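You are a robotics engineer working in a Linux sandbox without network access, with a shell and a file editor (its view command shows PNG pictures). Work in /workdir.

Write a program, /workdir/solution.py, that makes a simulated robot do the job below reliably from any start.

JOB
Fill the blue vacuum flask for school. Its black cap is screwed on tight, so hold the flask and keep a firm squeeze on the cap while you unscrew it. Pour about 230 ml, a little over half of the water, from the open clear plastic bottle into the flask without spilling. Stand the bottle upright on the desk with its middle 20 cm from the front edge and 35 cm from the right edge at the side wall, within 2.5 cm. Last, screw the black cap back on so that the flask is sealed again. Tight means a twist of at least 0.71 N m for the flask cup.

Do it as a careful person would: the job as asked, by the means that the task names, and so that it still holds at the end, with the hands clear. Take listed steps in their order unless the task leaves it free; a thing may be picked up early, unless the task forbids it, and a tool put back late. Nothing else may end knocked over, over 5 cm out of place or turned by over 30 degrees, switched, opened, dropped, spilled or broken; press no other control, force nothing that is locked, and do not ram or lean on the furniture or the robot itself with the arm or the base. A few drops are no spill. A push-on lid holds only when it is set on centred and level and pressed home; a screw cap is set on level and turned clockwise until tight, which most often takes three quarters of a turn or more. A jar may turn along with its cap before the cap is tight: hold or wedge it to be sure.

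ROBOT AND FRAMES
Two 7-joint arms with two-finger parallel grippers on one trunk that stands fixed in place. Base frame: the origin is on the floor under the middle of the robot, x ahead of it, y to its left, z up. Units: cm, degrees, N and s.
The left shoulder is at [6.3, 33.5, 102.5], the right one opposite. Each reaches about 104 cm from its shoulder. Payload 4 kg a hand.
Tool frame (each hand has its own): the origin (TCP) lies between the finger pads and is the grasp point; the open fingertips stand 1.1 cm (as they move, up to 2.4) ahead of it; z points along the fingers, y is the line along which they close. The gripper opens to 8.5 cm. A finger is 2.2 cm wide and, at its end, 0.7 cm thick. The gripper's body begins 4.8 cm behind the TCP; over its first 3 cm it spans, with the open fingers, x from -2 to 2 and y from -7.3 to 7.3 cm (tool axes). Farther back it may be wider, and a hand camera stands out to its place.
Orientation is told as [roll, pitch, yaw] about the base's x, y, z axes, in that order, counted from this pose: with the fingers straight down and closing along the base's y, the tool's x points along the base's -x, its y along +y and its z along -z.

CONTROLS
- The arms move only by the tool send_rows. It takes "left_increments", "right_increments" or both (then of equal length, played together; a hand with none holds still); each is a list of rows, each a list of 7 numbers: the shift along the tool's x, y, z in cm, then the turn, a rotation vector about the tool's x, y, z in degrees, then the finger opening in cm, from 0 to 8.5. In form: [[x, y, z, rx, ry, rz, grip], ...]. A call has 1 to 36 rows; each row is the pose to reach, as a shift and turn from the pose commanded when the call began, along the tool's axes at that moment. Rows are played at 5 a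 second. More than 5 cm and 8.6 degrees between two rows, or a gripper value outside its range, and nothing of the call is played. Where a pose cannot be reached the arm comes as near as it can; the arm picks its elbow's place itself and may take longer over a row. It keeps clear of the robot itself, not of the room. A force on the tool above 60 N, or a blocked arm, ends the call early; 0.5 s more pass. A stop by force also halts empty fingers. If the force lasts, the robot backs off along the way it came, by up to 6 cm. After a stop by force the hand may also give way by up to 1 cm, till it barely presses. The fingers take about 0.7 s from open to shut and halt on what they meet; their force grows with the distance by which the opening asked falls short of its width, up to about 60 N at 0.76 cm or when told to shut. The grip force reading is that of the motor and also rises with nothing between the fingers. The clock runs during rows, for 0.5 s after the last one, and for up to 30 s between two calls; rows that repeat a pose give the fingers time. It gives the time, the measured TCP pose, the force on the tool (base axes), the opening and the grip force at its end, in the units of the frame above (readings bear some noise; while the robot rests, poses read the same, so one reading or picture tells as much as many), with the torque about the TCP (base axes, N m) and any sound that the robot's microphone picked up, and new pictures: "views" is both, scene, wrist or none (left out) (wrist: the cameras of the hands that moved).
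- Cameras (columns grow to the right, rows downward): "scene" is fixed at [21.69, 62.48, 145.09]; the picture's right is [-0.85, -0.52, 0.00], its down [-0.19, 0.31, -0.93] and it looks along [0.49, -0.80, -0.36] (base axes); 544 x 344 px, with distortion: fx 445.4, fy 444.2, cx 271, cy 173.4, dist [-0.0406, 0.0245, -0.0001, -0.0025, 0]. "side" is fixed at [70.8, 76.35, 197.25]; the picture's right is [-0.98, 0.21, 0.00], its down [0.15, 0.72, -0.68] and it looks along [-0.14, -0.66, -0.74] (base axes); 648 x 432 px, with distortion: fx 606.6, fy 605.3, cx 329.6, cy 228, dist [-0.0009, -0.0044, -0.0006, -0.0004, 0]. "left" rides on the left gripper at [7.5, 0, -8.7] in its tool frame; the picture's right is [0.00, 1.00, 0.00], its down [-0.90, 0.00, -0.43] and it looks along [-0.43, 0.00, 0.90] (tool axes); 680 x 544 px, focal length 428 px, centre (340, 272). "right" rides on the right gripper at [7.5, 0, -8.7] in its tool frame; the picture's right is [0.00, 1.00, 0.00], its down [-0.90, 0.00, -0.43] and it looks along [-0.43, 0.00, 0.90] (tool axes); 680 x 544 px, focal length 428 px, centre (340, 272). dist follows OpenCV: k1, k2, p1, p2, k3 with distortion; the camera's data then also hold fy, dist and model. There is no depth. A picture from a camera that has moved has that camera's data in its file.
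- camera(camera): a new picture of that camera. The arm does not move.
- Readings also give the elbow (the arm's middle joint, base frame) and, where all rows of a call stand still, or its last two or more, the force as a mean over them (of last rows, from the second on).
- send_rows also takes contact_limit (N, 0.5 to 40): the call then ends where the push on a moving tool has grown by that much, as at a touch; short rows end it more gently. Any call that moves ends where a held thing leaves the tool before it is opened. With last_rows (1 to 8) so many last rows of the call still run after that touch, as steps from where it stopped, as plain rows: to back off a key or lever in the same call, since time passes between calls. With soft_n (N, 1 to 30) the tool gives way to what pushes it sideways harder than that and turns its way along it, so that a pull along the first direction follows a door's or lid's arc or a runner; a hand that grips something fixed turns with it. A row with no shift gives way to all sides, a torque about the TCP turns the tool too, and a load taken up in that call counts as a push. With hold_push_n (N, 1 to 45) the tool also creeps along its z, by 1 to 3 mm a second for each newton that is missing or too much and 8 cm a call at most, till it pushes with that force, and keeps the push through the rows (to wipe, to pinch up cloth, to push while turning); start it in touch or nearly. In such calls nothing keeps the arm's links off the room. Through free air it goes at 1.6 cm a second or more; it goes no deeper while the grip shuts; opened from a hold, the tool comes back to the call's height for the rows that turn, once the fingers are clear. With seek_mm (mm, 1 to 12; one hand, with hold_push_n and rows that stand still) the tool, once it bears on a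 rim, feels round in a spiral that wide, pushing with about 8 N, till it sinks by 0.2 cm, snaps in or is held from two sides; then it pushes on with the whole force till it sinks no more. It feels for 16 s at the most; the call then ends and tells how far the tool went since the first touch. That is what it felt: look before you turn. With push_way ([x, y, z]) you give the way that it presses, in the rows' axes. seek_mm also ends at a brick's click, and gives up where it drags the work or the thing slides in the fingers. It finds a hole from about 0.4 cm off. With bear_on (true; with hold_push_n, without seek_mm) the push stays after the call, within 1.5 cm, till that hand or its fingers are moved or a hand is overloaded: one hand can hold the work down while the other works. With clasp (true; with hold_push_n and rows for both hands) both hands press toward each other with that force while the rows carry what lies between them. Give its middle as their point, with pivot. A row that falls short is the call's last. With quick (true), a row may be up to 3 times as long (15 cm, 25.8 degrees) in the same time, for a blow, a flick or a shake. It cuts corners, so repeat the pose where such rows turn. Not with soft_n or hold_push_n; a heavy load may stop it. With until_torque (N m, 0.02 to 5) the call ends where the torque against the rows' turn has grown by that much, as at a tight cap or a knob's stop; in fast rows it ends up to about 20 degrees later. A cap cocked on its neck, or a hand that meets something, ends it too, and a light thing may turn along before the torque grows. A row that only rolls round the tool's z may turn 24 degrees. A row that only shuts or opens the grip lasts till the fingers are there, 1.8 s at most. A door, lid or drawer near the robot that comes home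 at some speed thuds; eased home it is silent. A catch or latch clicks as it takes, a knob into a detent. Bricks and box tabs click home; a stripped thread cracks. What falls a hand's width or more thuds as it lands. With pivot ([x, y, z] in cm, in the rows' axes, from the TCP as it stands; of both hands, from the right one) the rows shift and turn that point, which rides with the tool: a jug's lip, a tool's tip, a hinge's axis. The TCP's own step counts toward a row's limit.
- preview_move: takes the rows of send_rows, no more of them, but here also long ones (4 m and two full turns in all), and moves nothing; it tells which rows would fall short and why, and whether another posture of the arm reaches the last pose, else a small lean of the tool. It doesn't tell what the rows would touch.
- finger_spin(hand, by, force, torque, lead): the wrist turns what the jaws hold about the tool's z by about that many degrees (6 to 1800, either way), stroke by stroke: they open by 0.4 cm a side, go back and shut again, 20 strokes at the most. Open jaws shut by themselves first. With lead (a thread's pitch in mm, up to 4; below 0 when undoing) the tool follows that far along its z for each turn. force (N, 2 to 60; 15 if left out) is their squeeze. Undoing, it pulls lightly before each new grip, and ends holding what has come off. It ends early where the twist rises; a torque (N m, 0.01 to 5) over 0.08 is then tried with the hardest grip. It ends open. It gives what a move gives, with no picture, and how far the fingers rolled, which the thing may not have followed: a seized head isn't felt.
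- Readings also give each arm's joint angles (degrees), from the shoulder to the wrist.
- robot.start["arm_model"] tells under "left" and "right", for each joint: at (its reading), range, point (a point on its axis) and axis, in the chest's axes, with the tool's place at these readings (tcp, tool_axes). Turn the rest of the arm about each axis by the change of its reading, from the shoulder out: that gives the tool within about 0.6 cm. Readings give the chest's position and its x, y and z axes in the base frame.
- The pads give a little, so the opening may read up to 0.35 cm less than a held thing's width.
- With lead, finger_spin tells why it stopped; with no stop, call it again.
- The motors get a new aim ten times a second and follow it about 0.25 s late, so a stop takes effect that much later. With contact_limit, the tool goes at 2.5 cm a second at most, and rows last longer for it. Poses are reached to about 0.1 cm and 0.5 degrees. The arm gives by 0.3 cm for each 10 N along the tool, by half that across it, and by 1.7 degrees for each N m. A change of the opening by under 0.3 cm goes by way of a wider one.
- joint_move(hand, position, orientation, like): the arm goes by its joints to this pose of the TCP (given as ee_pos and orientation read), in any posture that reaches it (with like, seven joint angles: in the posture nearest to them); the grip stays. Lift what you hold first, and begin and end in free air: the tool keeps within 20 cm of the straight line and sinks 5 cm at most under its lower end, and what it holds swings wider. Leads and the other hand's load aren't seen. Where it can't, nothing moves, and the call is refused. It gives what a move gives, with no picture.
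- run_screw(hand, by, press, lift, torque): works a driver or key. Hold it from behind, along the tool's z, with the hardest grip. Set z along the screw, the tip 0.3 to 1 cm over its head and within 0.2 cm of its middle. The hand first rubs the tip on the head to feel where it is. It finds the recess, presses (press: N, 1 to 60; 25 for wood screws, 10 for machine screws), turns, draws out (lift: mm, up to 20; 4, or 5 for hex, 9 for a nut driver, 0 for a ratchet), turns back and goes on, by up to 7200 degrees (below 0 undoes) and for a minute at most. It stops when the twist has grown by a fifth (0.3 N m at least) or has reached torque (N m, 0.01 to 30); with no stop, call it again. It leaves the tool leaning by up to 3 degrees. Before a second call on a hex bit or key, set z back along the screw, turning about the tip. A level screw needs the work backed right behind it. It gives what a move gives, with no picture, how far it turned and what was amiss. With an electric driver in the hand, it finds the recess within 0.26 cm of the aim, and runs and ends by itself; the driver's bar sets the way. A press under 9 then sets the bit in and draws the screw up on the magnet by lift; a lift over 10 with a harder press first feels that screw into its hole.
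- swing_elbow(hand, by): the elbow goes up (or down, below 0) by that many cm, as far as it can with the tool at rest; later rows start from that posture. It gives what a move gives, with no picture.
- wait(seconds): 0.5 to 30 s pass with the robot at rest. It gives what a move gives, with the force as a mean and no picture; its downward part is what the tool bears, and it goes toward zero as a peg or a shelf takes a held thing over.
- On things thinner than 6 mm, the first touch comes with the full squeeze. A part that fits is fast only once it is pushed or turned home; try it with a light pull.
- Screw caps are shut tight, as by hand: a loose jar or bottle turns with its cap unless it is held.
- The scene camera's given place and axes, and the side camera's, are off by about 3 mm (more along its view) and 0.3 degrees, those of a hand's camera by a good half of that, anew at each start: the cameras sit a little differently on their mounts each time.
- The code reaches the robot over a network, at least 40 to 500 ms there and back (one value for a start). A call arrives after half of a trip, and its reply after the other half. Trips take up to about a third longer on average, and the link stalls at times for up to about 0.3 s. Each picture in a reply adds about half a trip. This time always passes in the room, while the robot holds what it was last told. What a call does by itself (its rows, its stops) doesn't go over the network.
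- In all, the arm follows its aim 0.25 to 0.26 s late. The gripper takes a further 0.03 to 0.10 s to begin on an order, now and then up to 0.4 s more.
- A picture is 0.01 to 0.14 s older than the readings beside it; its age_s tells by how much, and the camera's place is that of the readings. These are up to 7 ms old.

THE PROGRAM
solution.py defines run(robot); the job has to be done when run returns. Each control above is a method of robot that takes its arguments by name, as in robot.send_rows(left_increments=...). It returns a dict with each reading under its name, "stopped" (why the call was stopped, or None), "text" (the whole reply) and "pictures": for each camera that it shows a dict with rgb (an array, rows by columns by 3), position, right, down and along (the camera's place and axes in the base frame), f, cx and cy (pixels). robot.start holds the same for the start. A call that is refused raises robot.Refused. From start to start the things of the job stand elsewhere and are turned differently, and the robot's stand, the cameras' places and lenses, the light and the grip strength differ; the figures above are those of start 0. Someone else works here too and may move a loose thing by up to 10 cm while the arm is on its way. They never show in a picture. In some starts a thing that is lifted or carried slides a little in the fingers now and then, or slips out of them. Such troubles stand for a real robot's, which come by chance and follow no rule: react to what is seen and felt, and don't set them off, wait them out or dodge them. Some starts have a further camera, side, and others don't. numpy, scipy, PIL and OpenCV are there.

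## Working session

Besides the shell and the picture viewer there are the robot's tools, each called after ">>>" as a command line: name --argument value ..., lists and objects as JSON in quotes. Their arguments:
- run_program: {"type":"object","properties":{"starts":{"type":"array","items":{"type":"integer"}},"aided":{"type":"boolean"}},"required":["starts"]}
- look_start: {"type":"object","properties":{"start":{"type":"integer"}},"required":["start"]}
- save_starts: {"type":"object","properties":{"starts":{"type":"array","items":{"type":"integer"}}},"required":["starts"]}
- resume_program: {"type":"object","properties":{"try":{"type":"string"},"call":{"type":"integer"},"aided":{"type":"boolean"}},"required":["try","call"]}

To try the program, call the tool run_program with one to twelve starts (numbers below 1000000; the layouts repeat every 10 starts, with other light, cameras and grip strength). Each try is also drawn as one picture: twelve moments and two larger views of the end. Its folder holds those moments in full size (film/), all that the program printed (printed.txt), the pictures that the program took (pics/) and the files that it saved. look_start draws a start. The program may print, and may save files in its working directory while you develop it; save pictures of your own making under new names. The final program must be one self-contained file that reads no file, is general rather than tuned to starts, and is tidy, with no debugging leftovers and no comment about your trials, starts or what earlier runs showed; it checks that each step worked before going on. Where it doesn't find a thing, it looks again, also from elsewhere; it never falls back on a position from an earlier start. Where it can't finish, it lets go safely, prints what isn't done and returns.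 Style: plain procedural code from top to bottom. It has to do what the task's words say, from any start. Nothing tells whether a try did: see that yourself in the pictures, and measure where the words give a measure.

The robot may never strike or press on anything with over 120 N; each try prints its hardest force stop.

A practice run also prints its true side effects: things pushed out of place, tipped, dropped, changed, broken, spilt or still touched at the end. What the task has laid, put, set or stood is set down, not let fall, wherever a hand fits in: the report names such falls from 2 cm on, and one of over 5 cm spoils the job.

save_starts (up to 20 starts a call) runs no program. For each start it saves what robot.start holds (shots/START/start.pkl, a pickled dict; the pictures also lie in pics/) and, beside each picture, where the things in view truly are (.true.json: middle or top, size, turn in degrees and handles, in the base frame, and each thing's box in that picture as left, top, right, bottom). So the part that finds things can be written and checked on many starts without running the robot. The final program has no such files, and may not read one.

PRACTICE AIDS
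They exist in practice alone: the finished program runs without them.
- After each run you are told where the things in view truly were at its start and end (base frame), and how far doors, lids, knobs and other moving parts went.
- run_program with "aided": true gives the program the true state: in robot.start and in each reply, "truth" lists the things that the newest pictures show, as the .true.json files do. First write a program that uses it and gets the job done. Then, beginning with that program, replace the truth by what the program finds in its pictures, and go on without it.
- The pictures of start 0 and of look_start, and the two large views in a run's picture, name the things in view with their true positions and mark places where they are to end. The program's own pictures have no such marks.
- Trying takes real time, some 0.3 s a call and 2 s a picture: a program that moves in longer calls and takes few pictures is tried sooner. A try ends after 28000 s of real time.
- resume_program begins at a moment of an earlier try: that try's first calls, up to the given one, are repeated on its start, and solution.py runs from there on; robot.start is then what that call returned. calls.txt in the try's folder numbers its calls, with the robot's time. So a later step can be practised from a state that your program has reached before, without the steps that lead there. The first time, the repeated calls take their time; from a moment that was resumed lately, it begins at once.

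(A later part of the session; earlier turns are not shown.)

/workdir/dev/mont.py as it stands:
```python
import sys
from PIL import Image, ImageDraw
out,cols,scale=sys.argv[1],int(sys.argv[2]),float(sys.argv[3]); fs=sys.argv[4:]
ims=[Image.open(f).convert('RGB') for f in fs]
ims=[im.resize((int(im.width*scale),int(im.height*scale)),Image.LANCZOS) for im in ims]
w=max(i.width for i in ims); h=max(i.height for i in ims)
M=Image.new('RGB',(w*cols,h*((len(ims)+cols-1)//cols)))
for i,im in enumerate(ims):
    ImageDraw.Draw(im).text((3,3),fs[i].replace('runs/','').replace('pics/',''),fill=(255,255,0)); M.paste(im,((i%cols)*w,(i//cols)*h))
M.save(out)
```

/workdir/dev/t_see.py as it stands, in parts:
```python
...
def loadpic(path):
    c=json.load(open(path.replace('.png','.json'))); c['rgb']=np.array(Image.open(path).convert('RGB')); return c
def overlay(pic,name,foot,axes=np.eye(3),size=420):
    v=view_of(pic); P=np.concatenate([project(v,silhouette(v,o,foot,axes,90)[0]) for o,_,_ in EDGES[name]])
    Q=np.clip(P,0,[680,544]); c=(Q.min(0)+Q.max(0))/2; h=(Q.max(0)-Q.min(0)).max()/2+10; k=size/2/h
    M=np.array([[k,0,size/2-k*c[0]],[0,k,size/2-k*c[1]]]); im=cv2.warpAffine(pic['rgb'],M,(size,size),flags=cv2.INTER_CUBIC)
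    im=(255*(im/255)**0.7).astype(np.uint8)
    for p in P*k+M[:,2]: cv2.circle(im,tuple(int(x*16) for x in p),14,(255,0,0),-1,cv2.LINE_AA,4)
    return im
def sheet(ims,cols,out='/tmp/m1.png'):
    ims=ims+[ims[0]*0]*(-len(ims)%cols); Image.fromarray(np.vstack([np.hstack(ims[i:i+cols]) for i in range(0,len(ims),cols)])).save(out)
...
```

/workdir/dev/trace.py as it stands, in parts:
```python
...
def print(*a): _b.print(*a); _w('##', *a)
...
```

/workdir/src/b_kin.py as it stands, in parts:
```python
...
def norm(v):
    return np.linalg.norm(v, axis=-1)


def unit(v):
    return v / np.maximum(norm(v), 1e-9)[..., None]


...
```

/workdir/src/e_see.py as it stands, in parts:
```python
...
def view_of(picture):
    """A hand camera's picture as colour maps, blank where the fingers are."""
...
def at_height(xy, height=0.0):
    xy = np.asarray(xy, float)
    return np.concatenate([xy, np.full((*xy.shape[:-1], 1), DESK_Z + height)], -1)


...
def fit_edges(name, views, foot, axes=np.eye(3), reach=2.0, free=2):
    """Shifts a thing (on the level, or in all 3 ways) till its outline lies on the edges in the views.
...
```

View /tmp/m1.png

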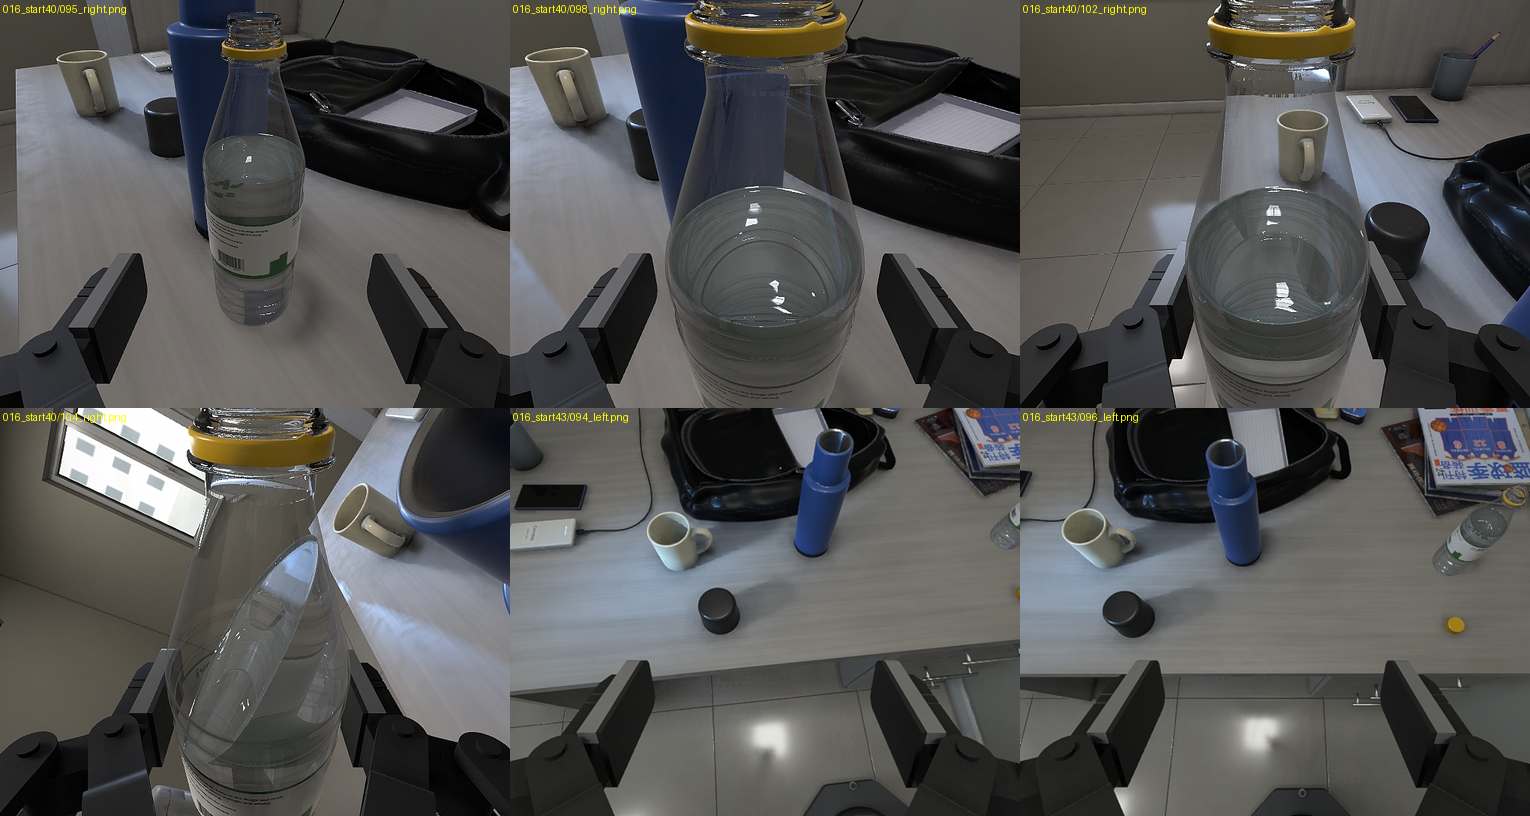

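```bash
cd /workdir && cat > dev/t_ring.py <<'EOF'
import re,sys
sys.argv=['x']
exec(open('/workdir/dev/t_see.py').read().split("if __name__")[0])
def pics_of(run):
    lines=[l for l in open(run+'/trace.txt') if ' PIC' in l]
    files=[f for f in sorted(glob.glob(run+'/pics/*.png')) if not f.split('/')[-1].startswith('000')]
    assert len(files)>=len(lines)-1,(len(files),len(lines))
    out=[]
    for l,f in zip(lines,files):
        tr={m[0]:(np.array(eval(m[1])),float(m[2]),float(m[3])) for m in re.findall(r'(\w+)(\[[-\d., ]+\])y(-?\d+)t(-?[\d.]+)',l)}
        out.append((l.split()[2],f,tr))
    return out
def ring_ends(view):
    y=np.nan_to_num(view['yellow'])
    n,lab,st,_=cv2.connectedComponentsWithStats((y>0.2).astype(np.uint8))
    k=1+np.argmax(st[1:,2]); r,c=np.nonzero(lab==k)
    w=c.max()-c.min()+1
    L=c<c.min()+0.03*w; R=c>c.max()-0.03*w; M=np.abs(c-(c.min()+c.max())/2)<2
    return np.array([[c.min()-0.5,r[L].mean()],[c.max()+0.5,r[R].mean()]]),(r[M].min(),r[M].max()),np.median(y[lab==k]),np.nanmedian(view['yellow'])
if __name__=='__main__':
  ims=[]
  for run in sorted(glob.glob('/workdir/runs/016_*')):
    for who,f,tr in pics_of(run):
        if 'bottle' in who and 'bottle' in tr and 'survey' not in who:
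            p=loadpic(f); v=view_of(p); e,m,ym,y0=ring_ends(v)
            rays=unit(np.column_stack([(e-v['centre'])/v['f'],np.ones(2)])@v['axes'])
            c=v['at']+unit(rays.sum(0))*1.53/(norm(rays[0]-rays[1])/2)
            t=tr['bottle'][0]+[0,0,19.98-10.65]
            d=unit(t-v['at']); print(f[14:],who[:14],'rng',round(norm(t-v['at']),1),'w',e[1,0]-e[0,0],'rows',e[:,1],m,'err',c-t,'along',round((c-t)@d,2),'tilt',tr['bottle'][2],round(ym,2),round(y0,2))
            if tr['bottle'][2]<3 and norm(t-v['at'])<22: ims.append(overlay(p,'bottle',tr['bottle'][0]-[0,0,10.65],size=300))
  sheet(ims,5)
EOF
python3 dev/t_ring.py
```

```text
016_start40/pics/093_right.png recheck<approa rng 33.8 w 43.0 rows [392.82 391.72] (np.int64(408), np.int64(412)) err [-0.51 -1.04  1.8 ] along -2.13 tilt 0.0 0.28 0.03
016_start40/pics/095_right.png recheck<approa rng 17.4 w 89.0 rows [61.7  61.27] (np.int64(66), np.int64(79)) err [-0.38 -0.9   0.08] along -0.96 tilt 0.0 0.53 0.02
016_start40/pics/098_right.png recheck<move_b rng 7.3 w 216.0 rows [35.58 35.01] (np.int64(37), np.int64(76)) err [-0.04 -0.26 -0.09] along -0.23 tilt 0.0 0.57 -0.01
016_start40/pics/102_right.png mouth_in_hand< rng 7.4 w 198.0 rows [42.56 38.72] (np.int64(42), np.int64(78)) err [ 0.21  0.22 -0.22] along 0.27 tilt 1.0 0.57 0.03
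016_start40/pics/104_right.png mouth_in_hand< rng 12.7 w 196.0 rows [29.52 33.41] (np.int64(42), np.int64(79)) err [ 8.28 -0.4  -5.15] along -7.69 tilt 62.0 0.56 0.02
016_start41/pics/090_right.png recheck<approa rng 33.6 w 56.0 rows [330.   338.55] (np.int64(343), np.int64(348)) err [-2.65  3.13  9.34] along -10.19 tilt 0.0 0.3 0.01
016_start41/pics/092_right.png recheck<approa rng 16.9 w 88.0 rows [62.55 61.86] (np.int64(67), np.int64(80)) err [-0.16  0.25  0.02] along -0.29 tilt 0.0 0.56 0.01
016_start41/pics/095_right.png recheck<move_b rng 6.8 w 224.0 rows [52.93 51.38] (np.int64(65), np.int64(102)) err [-0.08  0.08 -0.05] along -0.1 tilt 0.0 0.6 0.01
016_start41/pics/099_right.png mouth_in_hand< rng 6.9 w 207.0 rows [56.23 56.18] (np.int64(67), np.int64(104)) err [ 0.25 -0.18 -0.2 ] along 0.34 tilt 0.0 0.59 0.0
016_start41/pics/101_right.png mouth_in_hand< rng 12.4 w 208.0 rows [51.96 59.04] (np.int64(67), np.int64(104)) err [ 4.24  6.94 -5.05] along -7.82 tilt 62.0 0.58 0.0
016_start43/pics/086_left.png recheck<approa rng 34.1 w 42.0 rows [368.68 367.5 ] (np.int64(383), np.int64(387)) err [-0.82  0.68  1.88] along -2.15 tilt 0.0 0.28 0.02
016_start43/pics/088_left.png recheck<approa rng 18.6 w 79.0 rows [58.04 57.85] (np.int64(53), np.int64(65)) err [ 0.03  0.13 -0.18] along -0.04 tilt 0.0 0.56 0.02
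016_start43/pics/108_left.png recheck<approa rng 33.8 w 42.0 rows [310.5 310. ] (np.int64(325), np.int64(329)) err [-0.88  0.66  2.25] along -2.49 tilt 0.0 0.27 0.02
016_start43/pics/110_left.png recheck<approa rng 17.7 w 83.0 rows [65.63 64.2 ] (np.int64(66), np.int64(77)) err [-0.03  0.17 -0.19] along -0.09 tilt 0.0 0.56 0.02
016_start43/pics/113_left.png recheck<move_b rng 7.7 w 198.0 rows [52.48 51.75] (np.int64(54), np.int64(86)) err [-0.    0.17 -0.16] along -0.07 tilt 0.0 0.61 0.01
016_start43/pics/117_left.png mouth_in_hand< rng 7.8 w 181.0 rows [54.16 50.32] (np.int64(52), np.int64(84)) err [ 0.35 -0.35 -0.23] along 0.5 tilt 0.0 0.6 0.02
016_start43/pics/119_left.png mouth_in_hand< rng 12.7 w 182.0 rows [54.37 53.09] (np.int64(52), np.int64(85)) err [ 7.4   3.27 -5.19] along -7.34 tilt 62.0 0.51 0.02
016_start46/pics/089_right.png recheck<approa rng 33.5 w 68.0 rows [312.44 312.38] (np.int64(319), np.int64(325)) err [-3.82  3.67 13.11] along -14.13 tilt 0.0 0.4 0.03
016_start46/pics/091_right.png recheck<approa rng 17.1 w 88.0 rows [61.26 59.54] (np.int64(65), np.int64(78)) err [-0.32  0.33 -0.02] along -0.44 tilt 0.0 0.55 0.03
016_start46/pics/094_right.png recheck<move_b rng 7.0 w 221.0 rows [53.27 50.72] (np.int64(62), np.int64(99)) err [-0.17  0.1  -0.08] along -0.17 tilt 0.0 0.6 0.03
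016_start46/pics/098_right.png mouth_in_hand< rng 7.1 w 203.0 rows [55.41 51.57] (np.int64(63), np.int64(99)) err [ 0.27 -0.14 -0.2 ] along 0.32 tilt 0.0 0.57 0.02
```

View /tmp/m1.png

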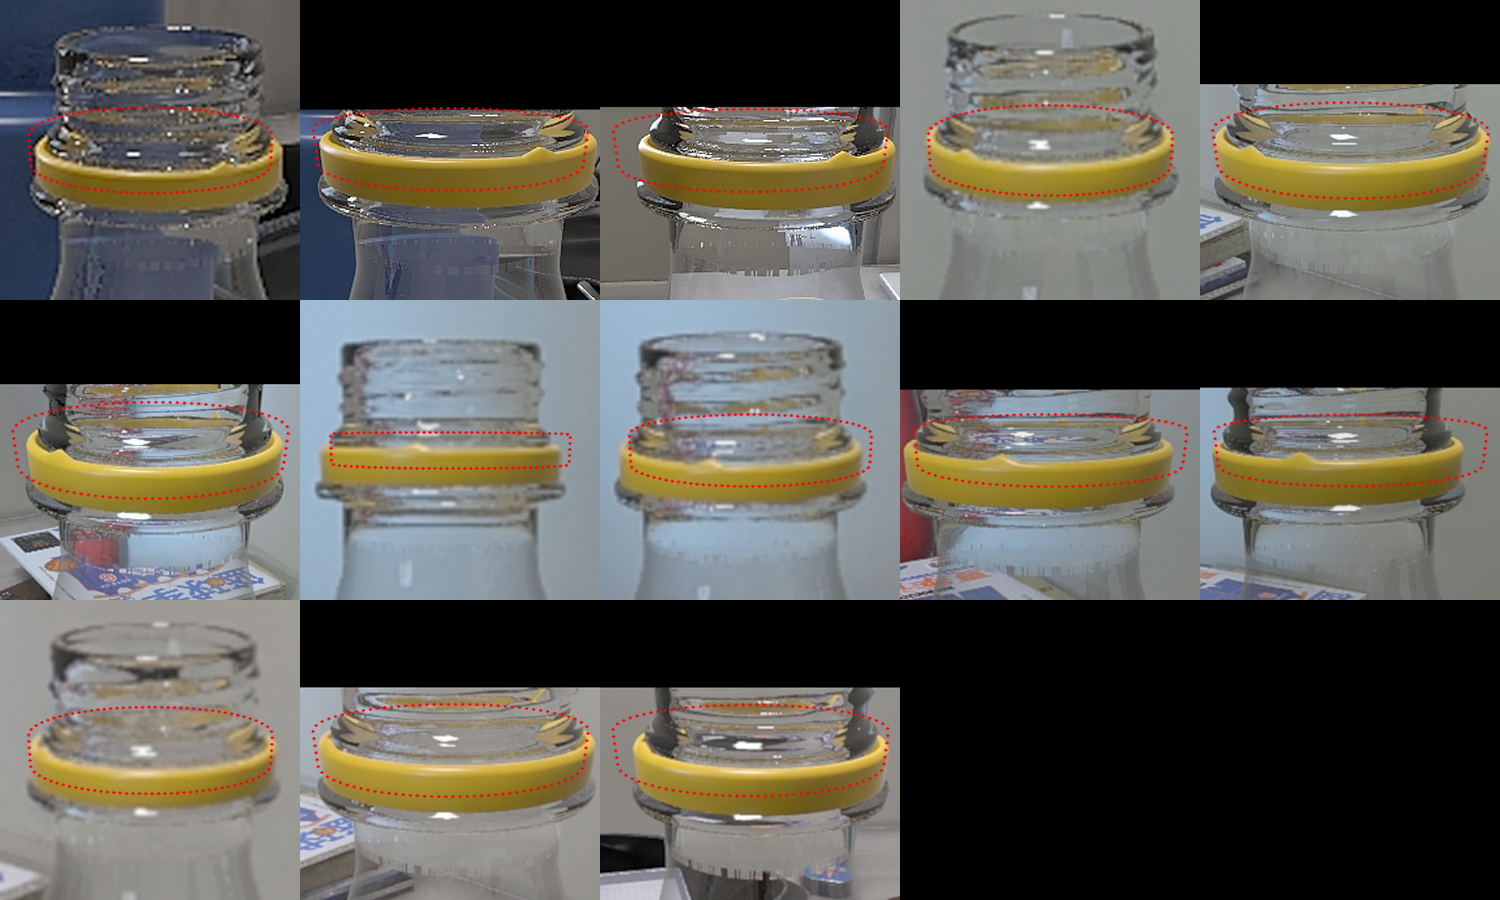

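```bash
cd /workdir && cat runs/016_start41/pics/095_right.json; echo; cat runs/016_start41/pics/099_right.json; echo; sed -n 87,93p runs/016_start41/trace.txt | cut -c1-200; python3 dev/mont.py /tmp/m1.png 2 1 runs/016_start41/pics/095_right.png runs/016_start41/pics/099_right.png
```

```text
{"position": [50.79, -17.59, 99.3], "right": [-0.8211, -0.5708, 0.0046], "down": [-0.3645, 0.5181, -0.7737], "along": [0.4392, -0.637, -0.6335], "f": 427.6, "cx": 340.0, "cy": 272.0, "age_s": 0.023}
{"position": [46.92, -13.37, 107.83], "right": [-0.4947, -0.869, -0.0027], "down": [-0.5518, 0.3164, -0.7717], "along": [0.6715, -0.3803, -0.6361], "f": 427.6, "cx": 340.0, "cy": 272.0, "age_s": 0.025}
[74] 416s move<approach<move_bottle R t=196.7 p=[49.02, -15.13, 92.47] F=[0.3, -0.3, 0.9] T=[-0.01, 0.01, 0.03] g=8.52/0 ["right joints allow a turn about the tool's z of: [20.0, -330.0]"]
[75] 419s move<approach<move_bottle R t=198.7 p=[54.59, -23.14, 90.02] F=[0.4, -0.4, 0.6] T=[0.0, 0.02, -0.01] g=8.52/0 ["right joints allow a turn about the tool's z of: [20.0, -330.0]"]
[76] 422s recheck<move_bottle<run R PIC flask[60.0, -3.9, 90.6]y-22t0 bottle[54.6, -23.1, 88.6]y-8t0 cup[66.8, 13.3, 81.3]y-24t0
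   fit bottle [54.6, -23.07, 78.0] -> [54.57, -23.06, 78.0] [0.83, 0.79, 0.78]
[77] 425s set_fingers<grip<move_bottle R t=200.9 p=[54.57, -23.05, 90.07] F=[-0.87, 0.36, 1.69] T=[0.01, 0.12, 0.0] g=5.8/45 ["right joints allow a turn about the tool's z of: [20.0, -330.0]"]
[78] 431s move<move_bottle<run R t=203.7 p=[52.72, -16.68, 98.54] F=[-0.7, 0.0, -4.3] T=[0.01, -0.01, -0.01] g=5.8/45 q=[  47.   40.  -13.  120.   91.   83. -159.] ["right joints allow a turn about th
[79] 436s mouth_in_hand<pour<move_bottle R PIC flask[60.0, -3.9, 90.6]y-22t0 bottle[52.8, -16.7, 97.1]y17t0 cup[66.8, 13.3, 81.3]y-24t0
```

View /tmp/m1.png

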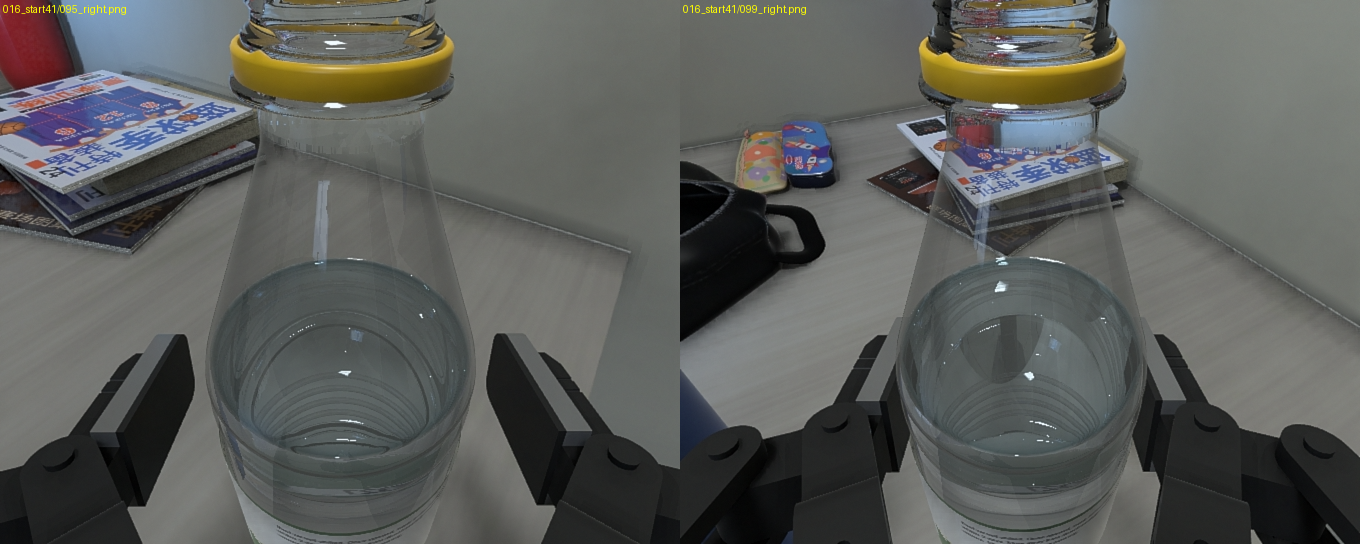

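```bash
cd /workdir && cat > dev/t_neck.py <<'EOF'
exec(open('/workdir/dev/t_ring.py').read().split("if __name__")[0])
ims=[]
for run in sorted(glob.glob('/workdir/runs/016_*')):
    for who,f,tr in pics_of(run):
        if (who.startswith('mouth') and tr['bottle'][2]>30) or who.startswith('seal_flask'):
            p=loadpic(f); v=view_of(p); t=at_height(tr['flask'][0][:2])
            print(f[14:],who[:10],[ (lambda r:(r[0][:2]-t[:2],r[1]))(fit_edges('neck',[v],t+[*d,0],reach=0.8)) for d in ((0,0),(.5,.5),(-.5,.5),(0,-.8))])
            ims.append(overlay(p,'neck',t,size=420))
sheet(ims,3)
EOF
python3 dev/t_neck.py
```

```text
Traceback (most recent call last):
  File "/workdir/dev/t_neck.py", line 1, in <module>
    exec(open('/workdir/dev/t_ring.py').read().split("if __name__")[0])
    ~~~~^^^^^^^^^^^^^^^^^^^^^^^^^^^^^^^^^^^^^^^^^^^^^^^^^^^^^^^^^^^^^^^
  File "<string>", line 3
    exec(open('/workdir/dev/t_see.py').read().split("
                                                    ^
SyntaxError: unterminated string literal (detected at line 3)
```

View /tmp/m1.png

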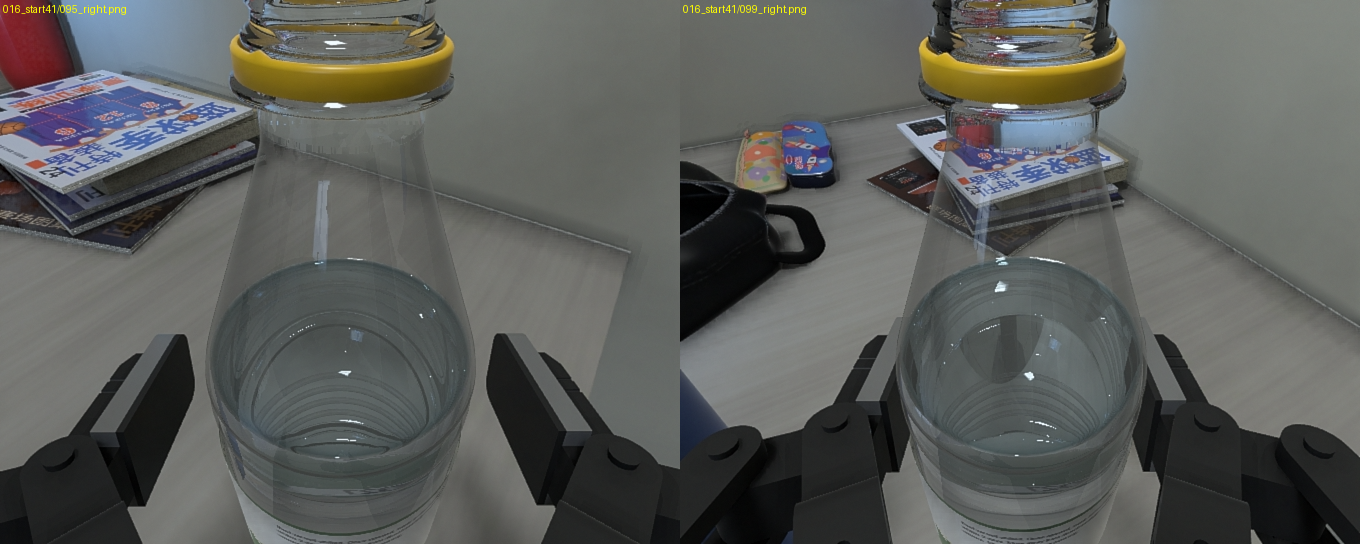

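```bash
cd /workdir && python3 - <<'EOF'
see=open('dev/t_see.py').read().split("if __name__")[0]
ring=open('dev/t_ring.py').read()
po=ring[ring.index('def pics_of'):ring.index('def ring_ends')]
open('dev/lib.py','w').write('import re\n'+see+po)
EOF
sed -i "1s/.*/exec(open('\/workdir\/dev\/lib.py').read())/" dev/t_neck.py && python3 dev/t_neck.py
```

```text
016_start40/pics/104_right.png mouth_in_h [(array([ 0.09, -0.1 ]), array([0.67], dtype=float32)), (array([ 0.09, -0.1 ]), array([0.67], dtype=float32)), (array([ 0.09, -0.1 ]), array([0.67], dtype=float32)), (array([ 0.09, -0.1 ]), array([0.68], dtype=float32))]
016_start40/pics/148_left.png seal_flask [(array([-0.05,  0.03]), array([0.83], dtype=float32)), (array([-0.05,  0.03]), array([0.83], dtype=float32)), (array([-0.05,  0.03]), array([0.83], dtype=float32)), (array([-0.05,  0.03]), array([0.83], dtype=float32))]
016_start40/pics/155_left.png seal_flask [(array([0., 0.]), array([0.], dtype=float32)), (array([0.5, 0.5]), array([0.], dtype=float32)), (array([-0.5,  0.5]), array([0.], dtype=float32)), (array([ 0. , -0.8]), array([0.], dtype=float32))]
016_start41/pics/101_right.png mouth_in_h [(array([ 0.1 , -0.05]), array([0.7], dtype=float32)), (array([ 0.1 , -0.05]), array([0.7], dtype=float32)), (array([ 0.1 , -0.05]), array([0.7], dtype=float32)), (array([ 0.1 , -0.05]), array([0.7], dtype=float32))]
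016_start41/pics/147_left.png seal_flask [(array([ 0.1 , -0.09]), array([0.96], dtype=float32)), (array([ 0.1 , -0.09]), array([0.96], dtype=float32)), (array([ 0.1 , -0.09]), array([0.96], dtype=float32)), (array([ 0.1 , -0.09]), array([0.96], dtype=float32))]
016_start41/pics/154_left.png seal_flask [(array([0., 0.]), array([0.], dtype=float32)), (array([ 1.51, -0.44]), array([0.27], dtype=float32)), (array([-0.5,  0.5]), array([0.], dtype=float32)), (array([ 1.51, -0.44]), array([0.27], dtype=float32))]
016_start43/pics/119_left.png mouth_in_h [(array([-0.05, -0.08]), array([0.57], dtype=float32)), (array([-0.05, -0.08]), array([0.57], dtype=float32)), (array([-0.05, -0.08]), array([0.57], dtype=float32)), (array([-0.05, -0.08]), array([0.57], dtype=float32))]
016_start43/pics/165_left.png seal_flask [(array([-0.04,  0.09]), array([0.88], dtype=float32)), (array([-0.04,  0.09]), array([0.88], dtype=float32)), (array([-0.04,  0.09]), array([0.88], dtype=float32)), (array([-0.04,  0.09]), array([0.88], dtype=float32))]
016_start43/pics/172_left.png seal_flask [(array([0., 0.]), array([0.], dtype=float32)), (array([0.5, 0.5]), array([0.], dtype=float32)), (array([-0.5,  0.5]), array([0.], dtype=float32)), (array([ 0. , -0.8]), array([0.], dtype=float32))]
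```

View /tmp/m1.png

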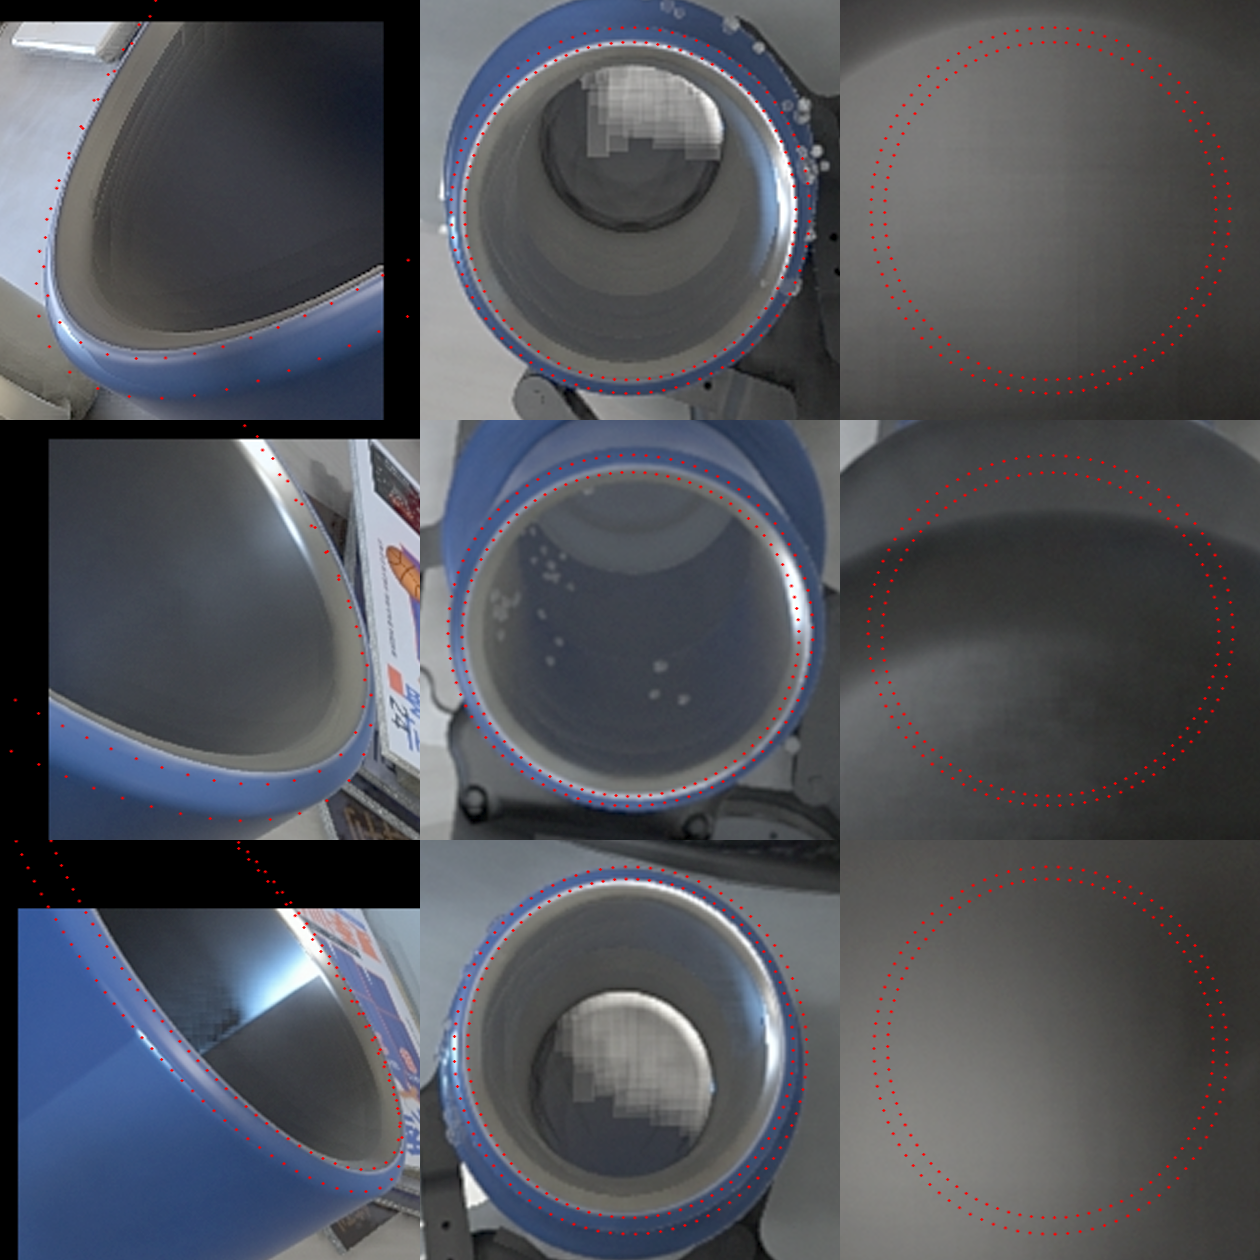

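```bash
cd /workdir && ls runs | tr '\n' ' '; echo; for d in runs/009*; do echo == $d; grep -n -i "left the\|slip\|thud\|sound" $d/printed.txt $d/calls.txt | cut -c1-330 | head -5; done; grep -l -i "left the tool\|has left\|thud" runs/*/printed.txt runs/*/trace.txt runs/*/calls.txt 2>/dev/null
```

```text
002_start7 003_start8 004_start8 005_start8 006_start8 007_start8 008_start8 009_start8 010_start8 011_start8 012_start8 013_start0 013_start1 013_start13 013_start17 013_start2 013_start4 013_start5 013_start6 013_start8 013_start9 015_start20 015_start21 015_start22 015_start23 015_start24 015_start25 015_start26 015_start27 015_start28 015_start29 015_start30 015_start37 016_start40 016_start41 016_start43 016_start46 
== runs/009_start8
```

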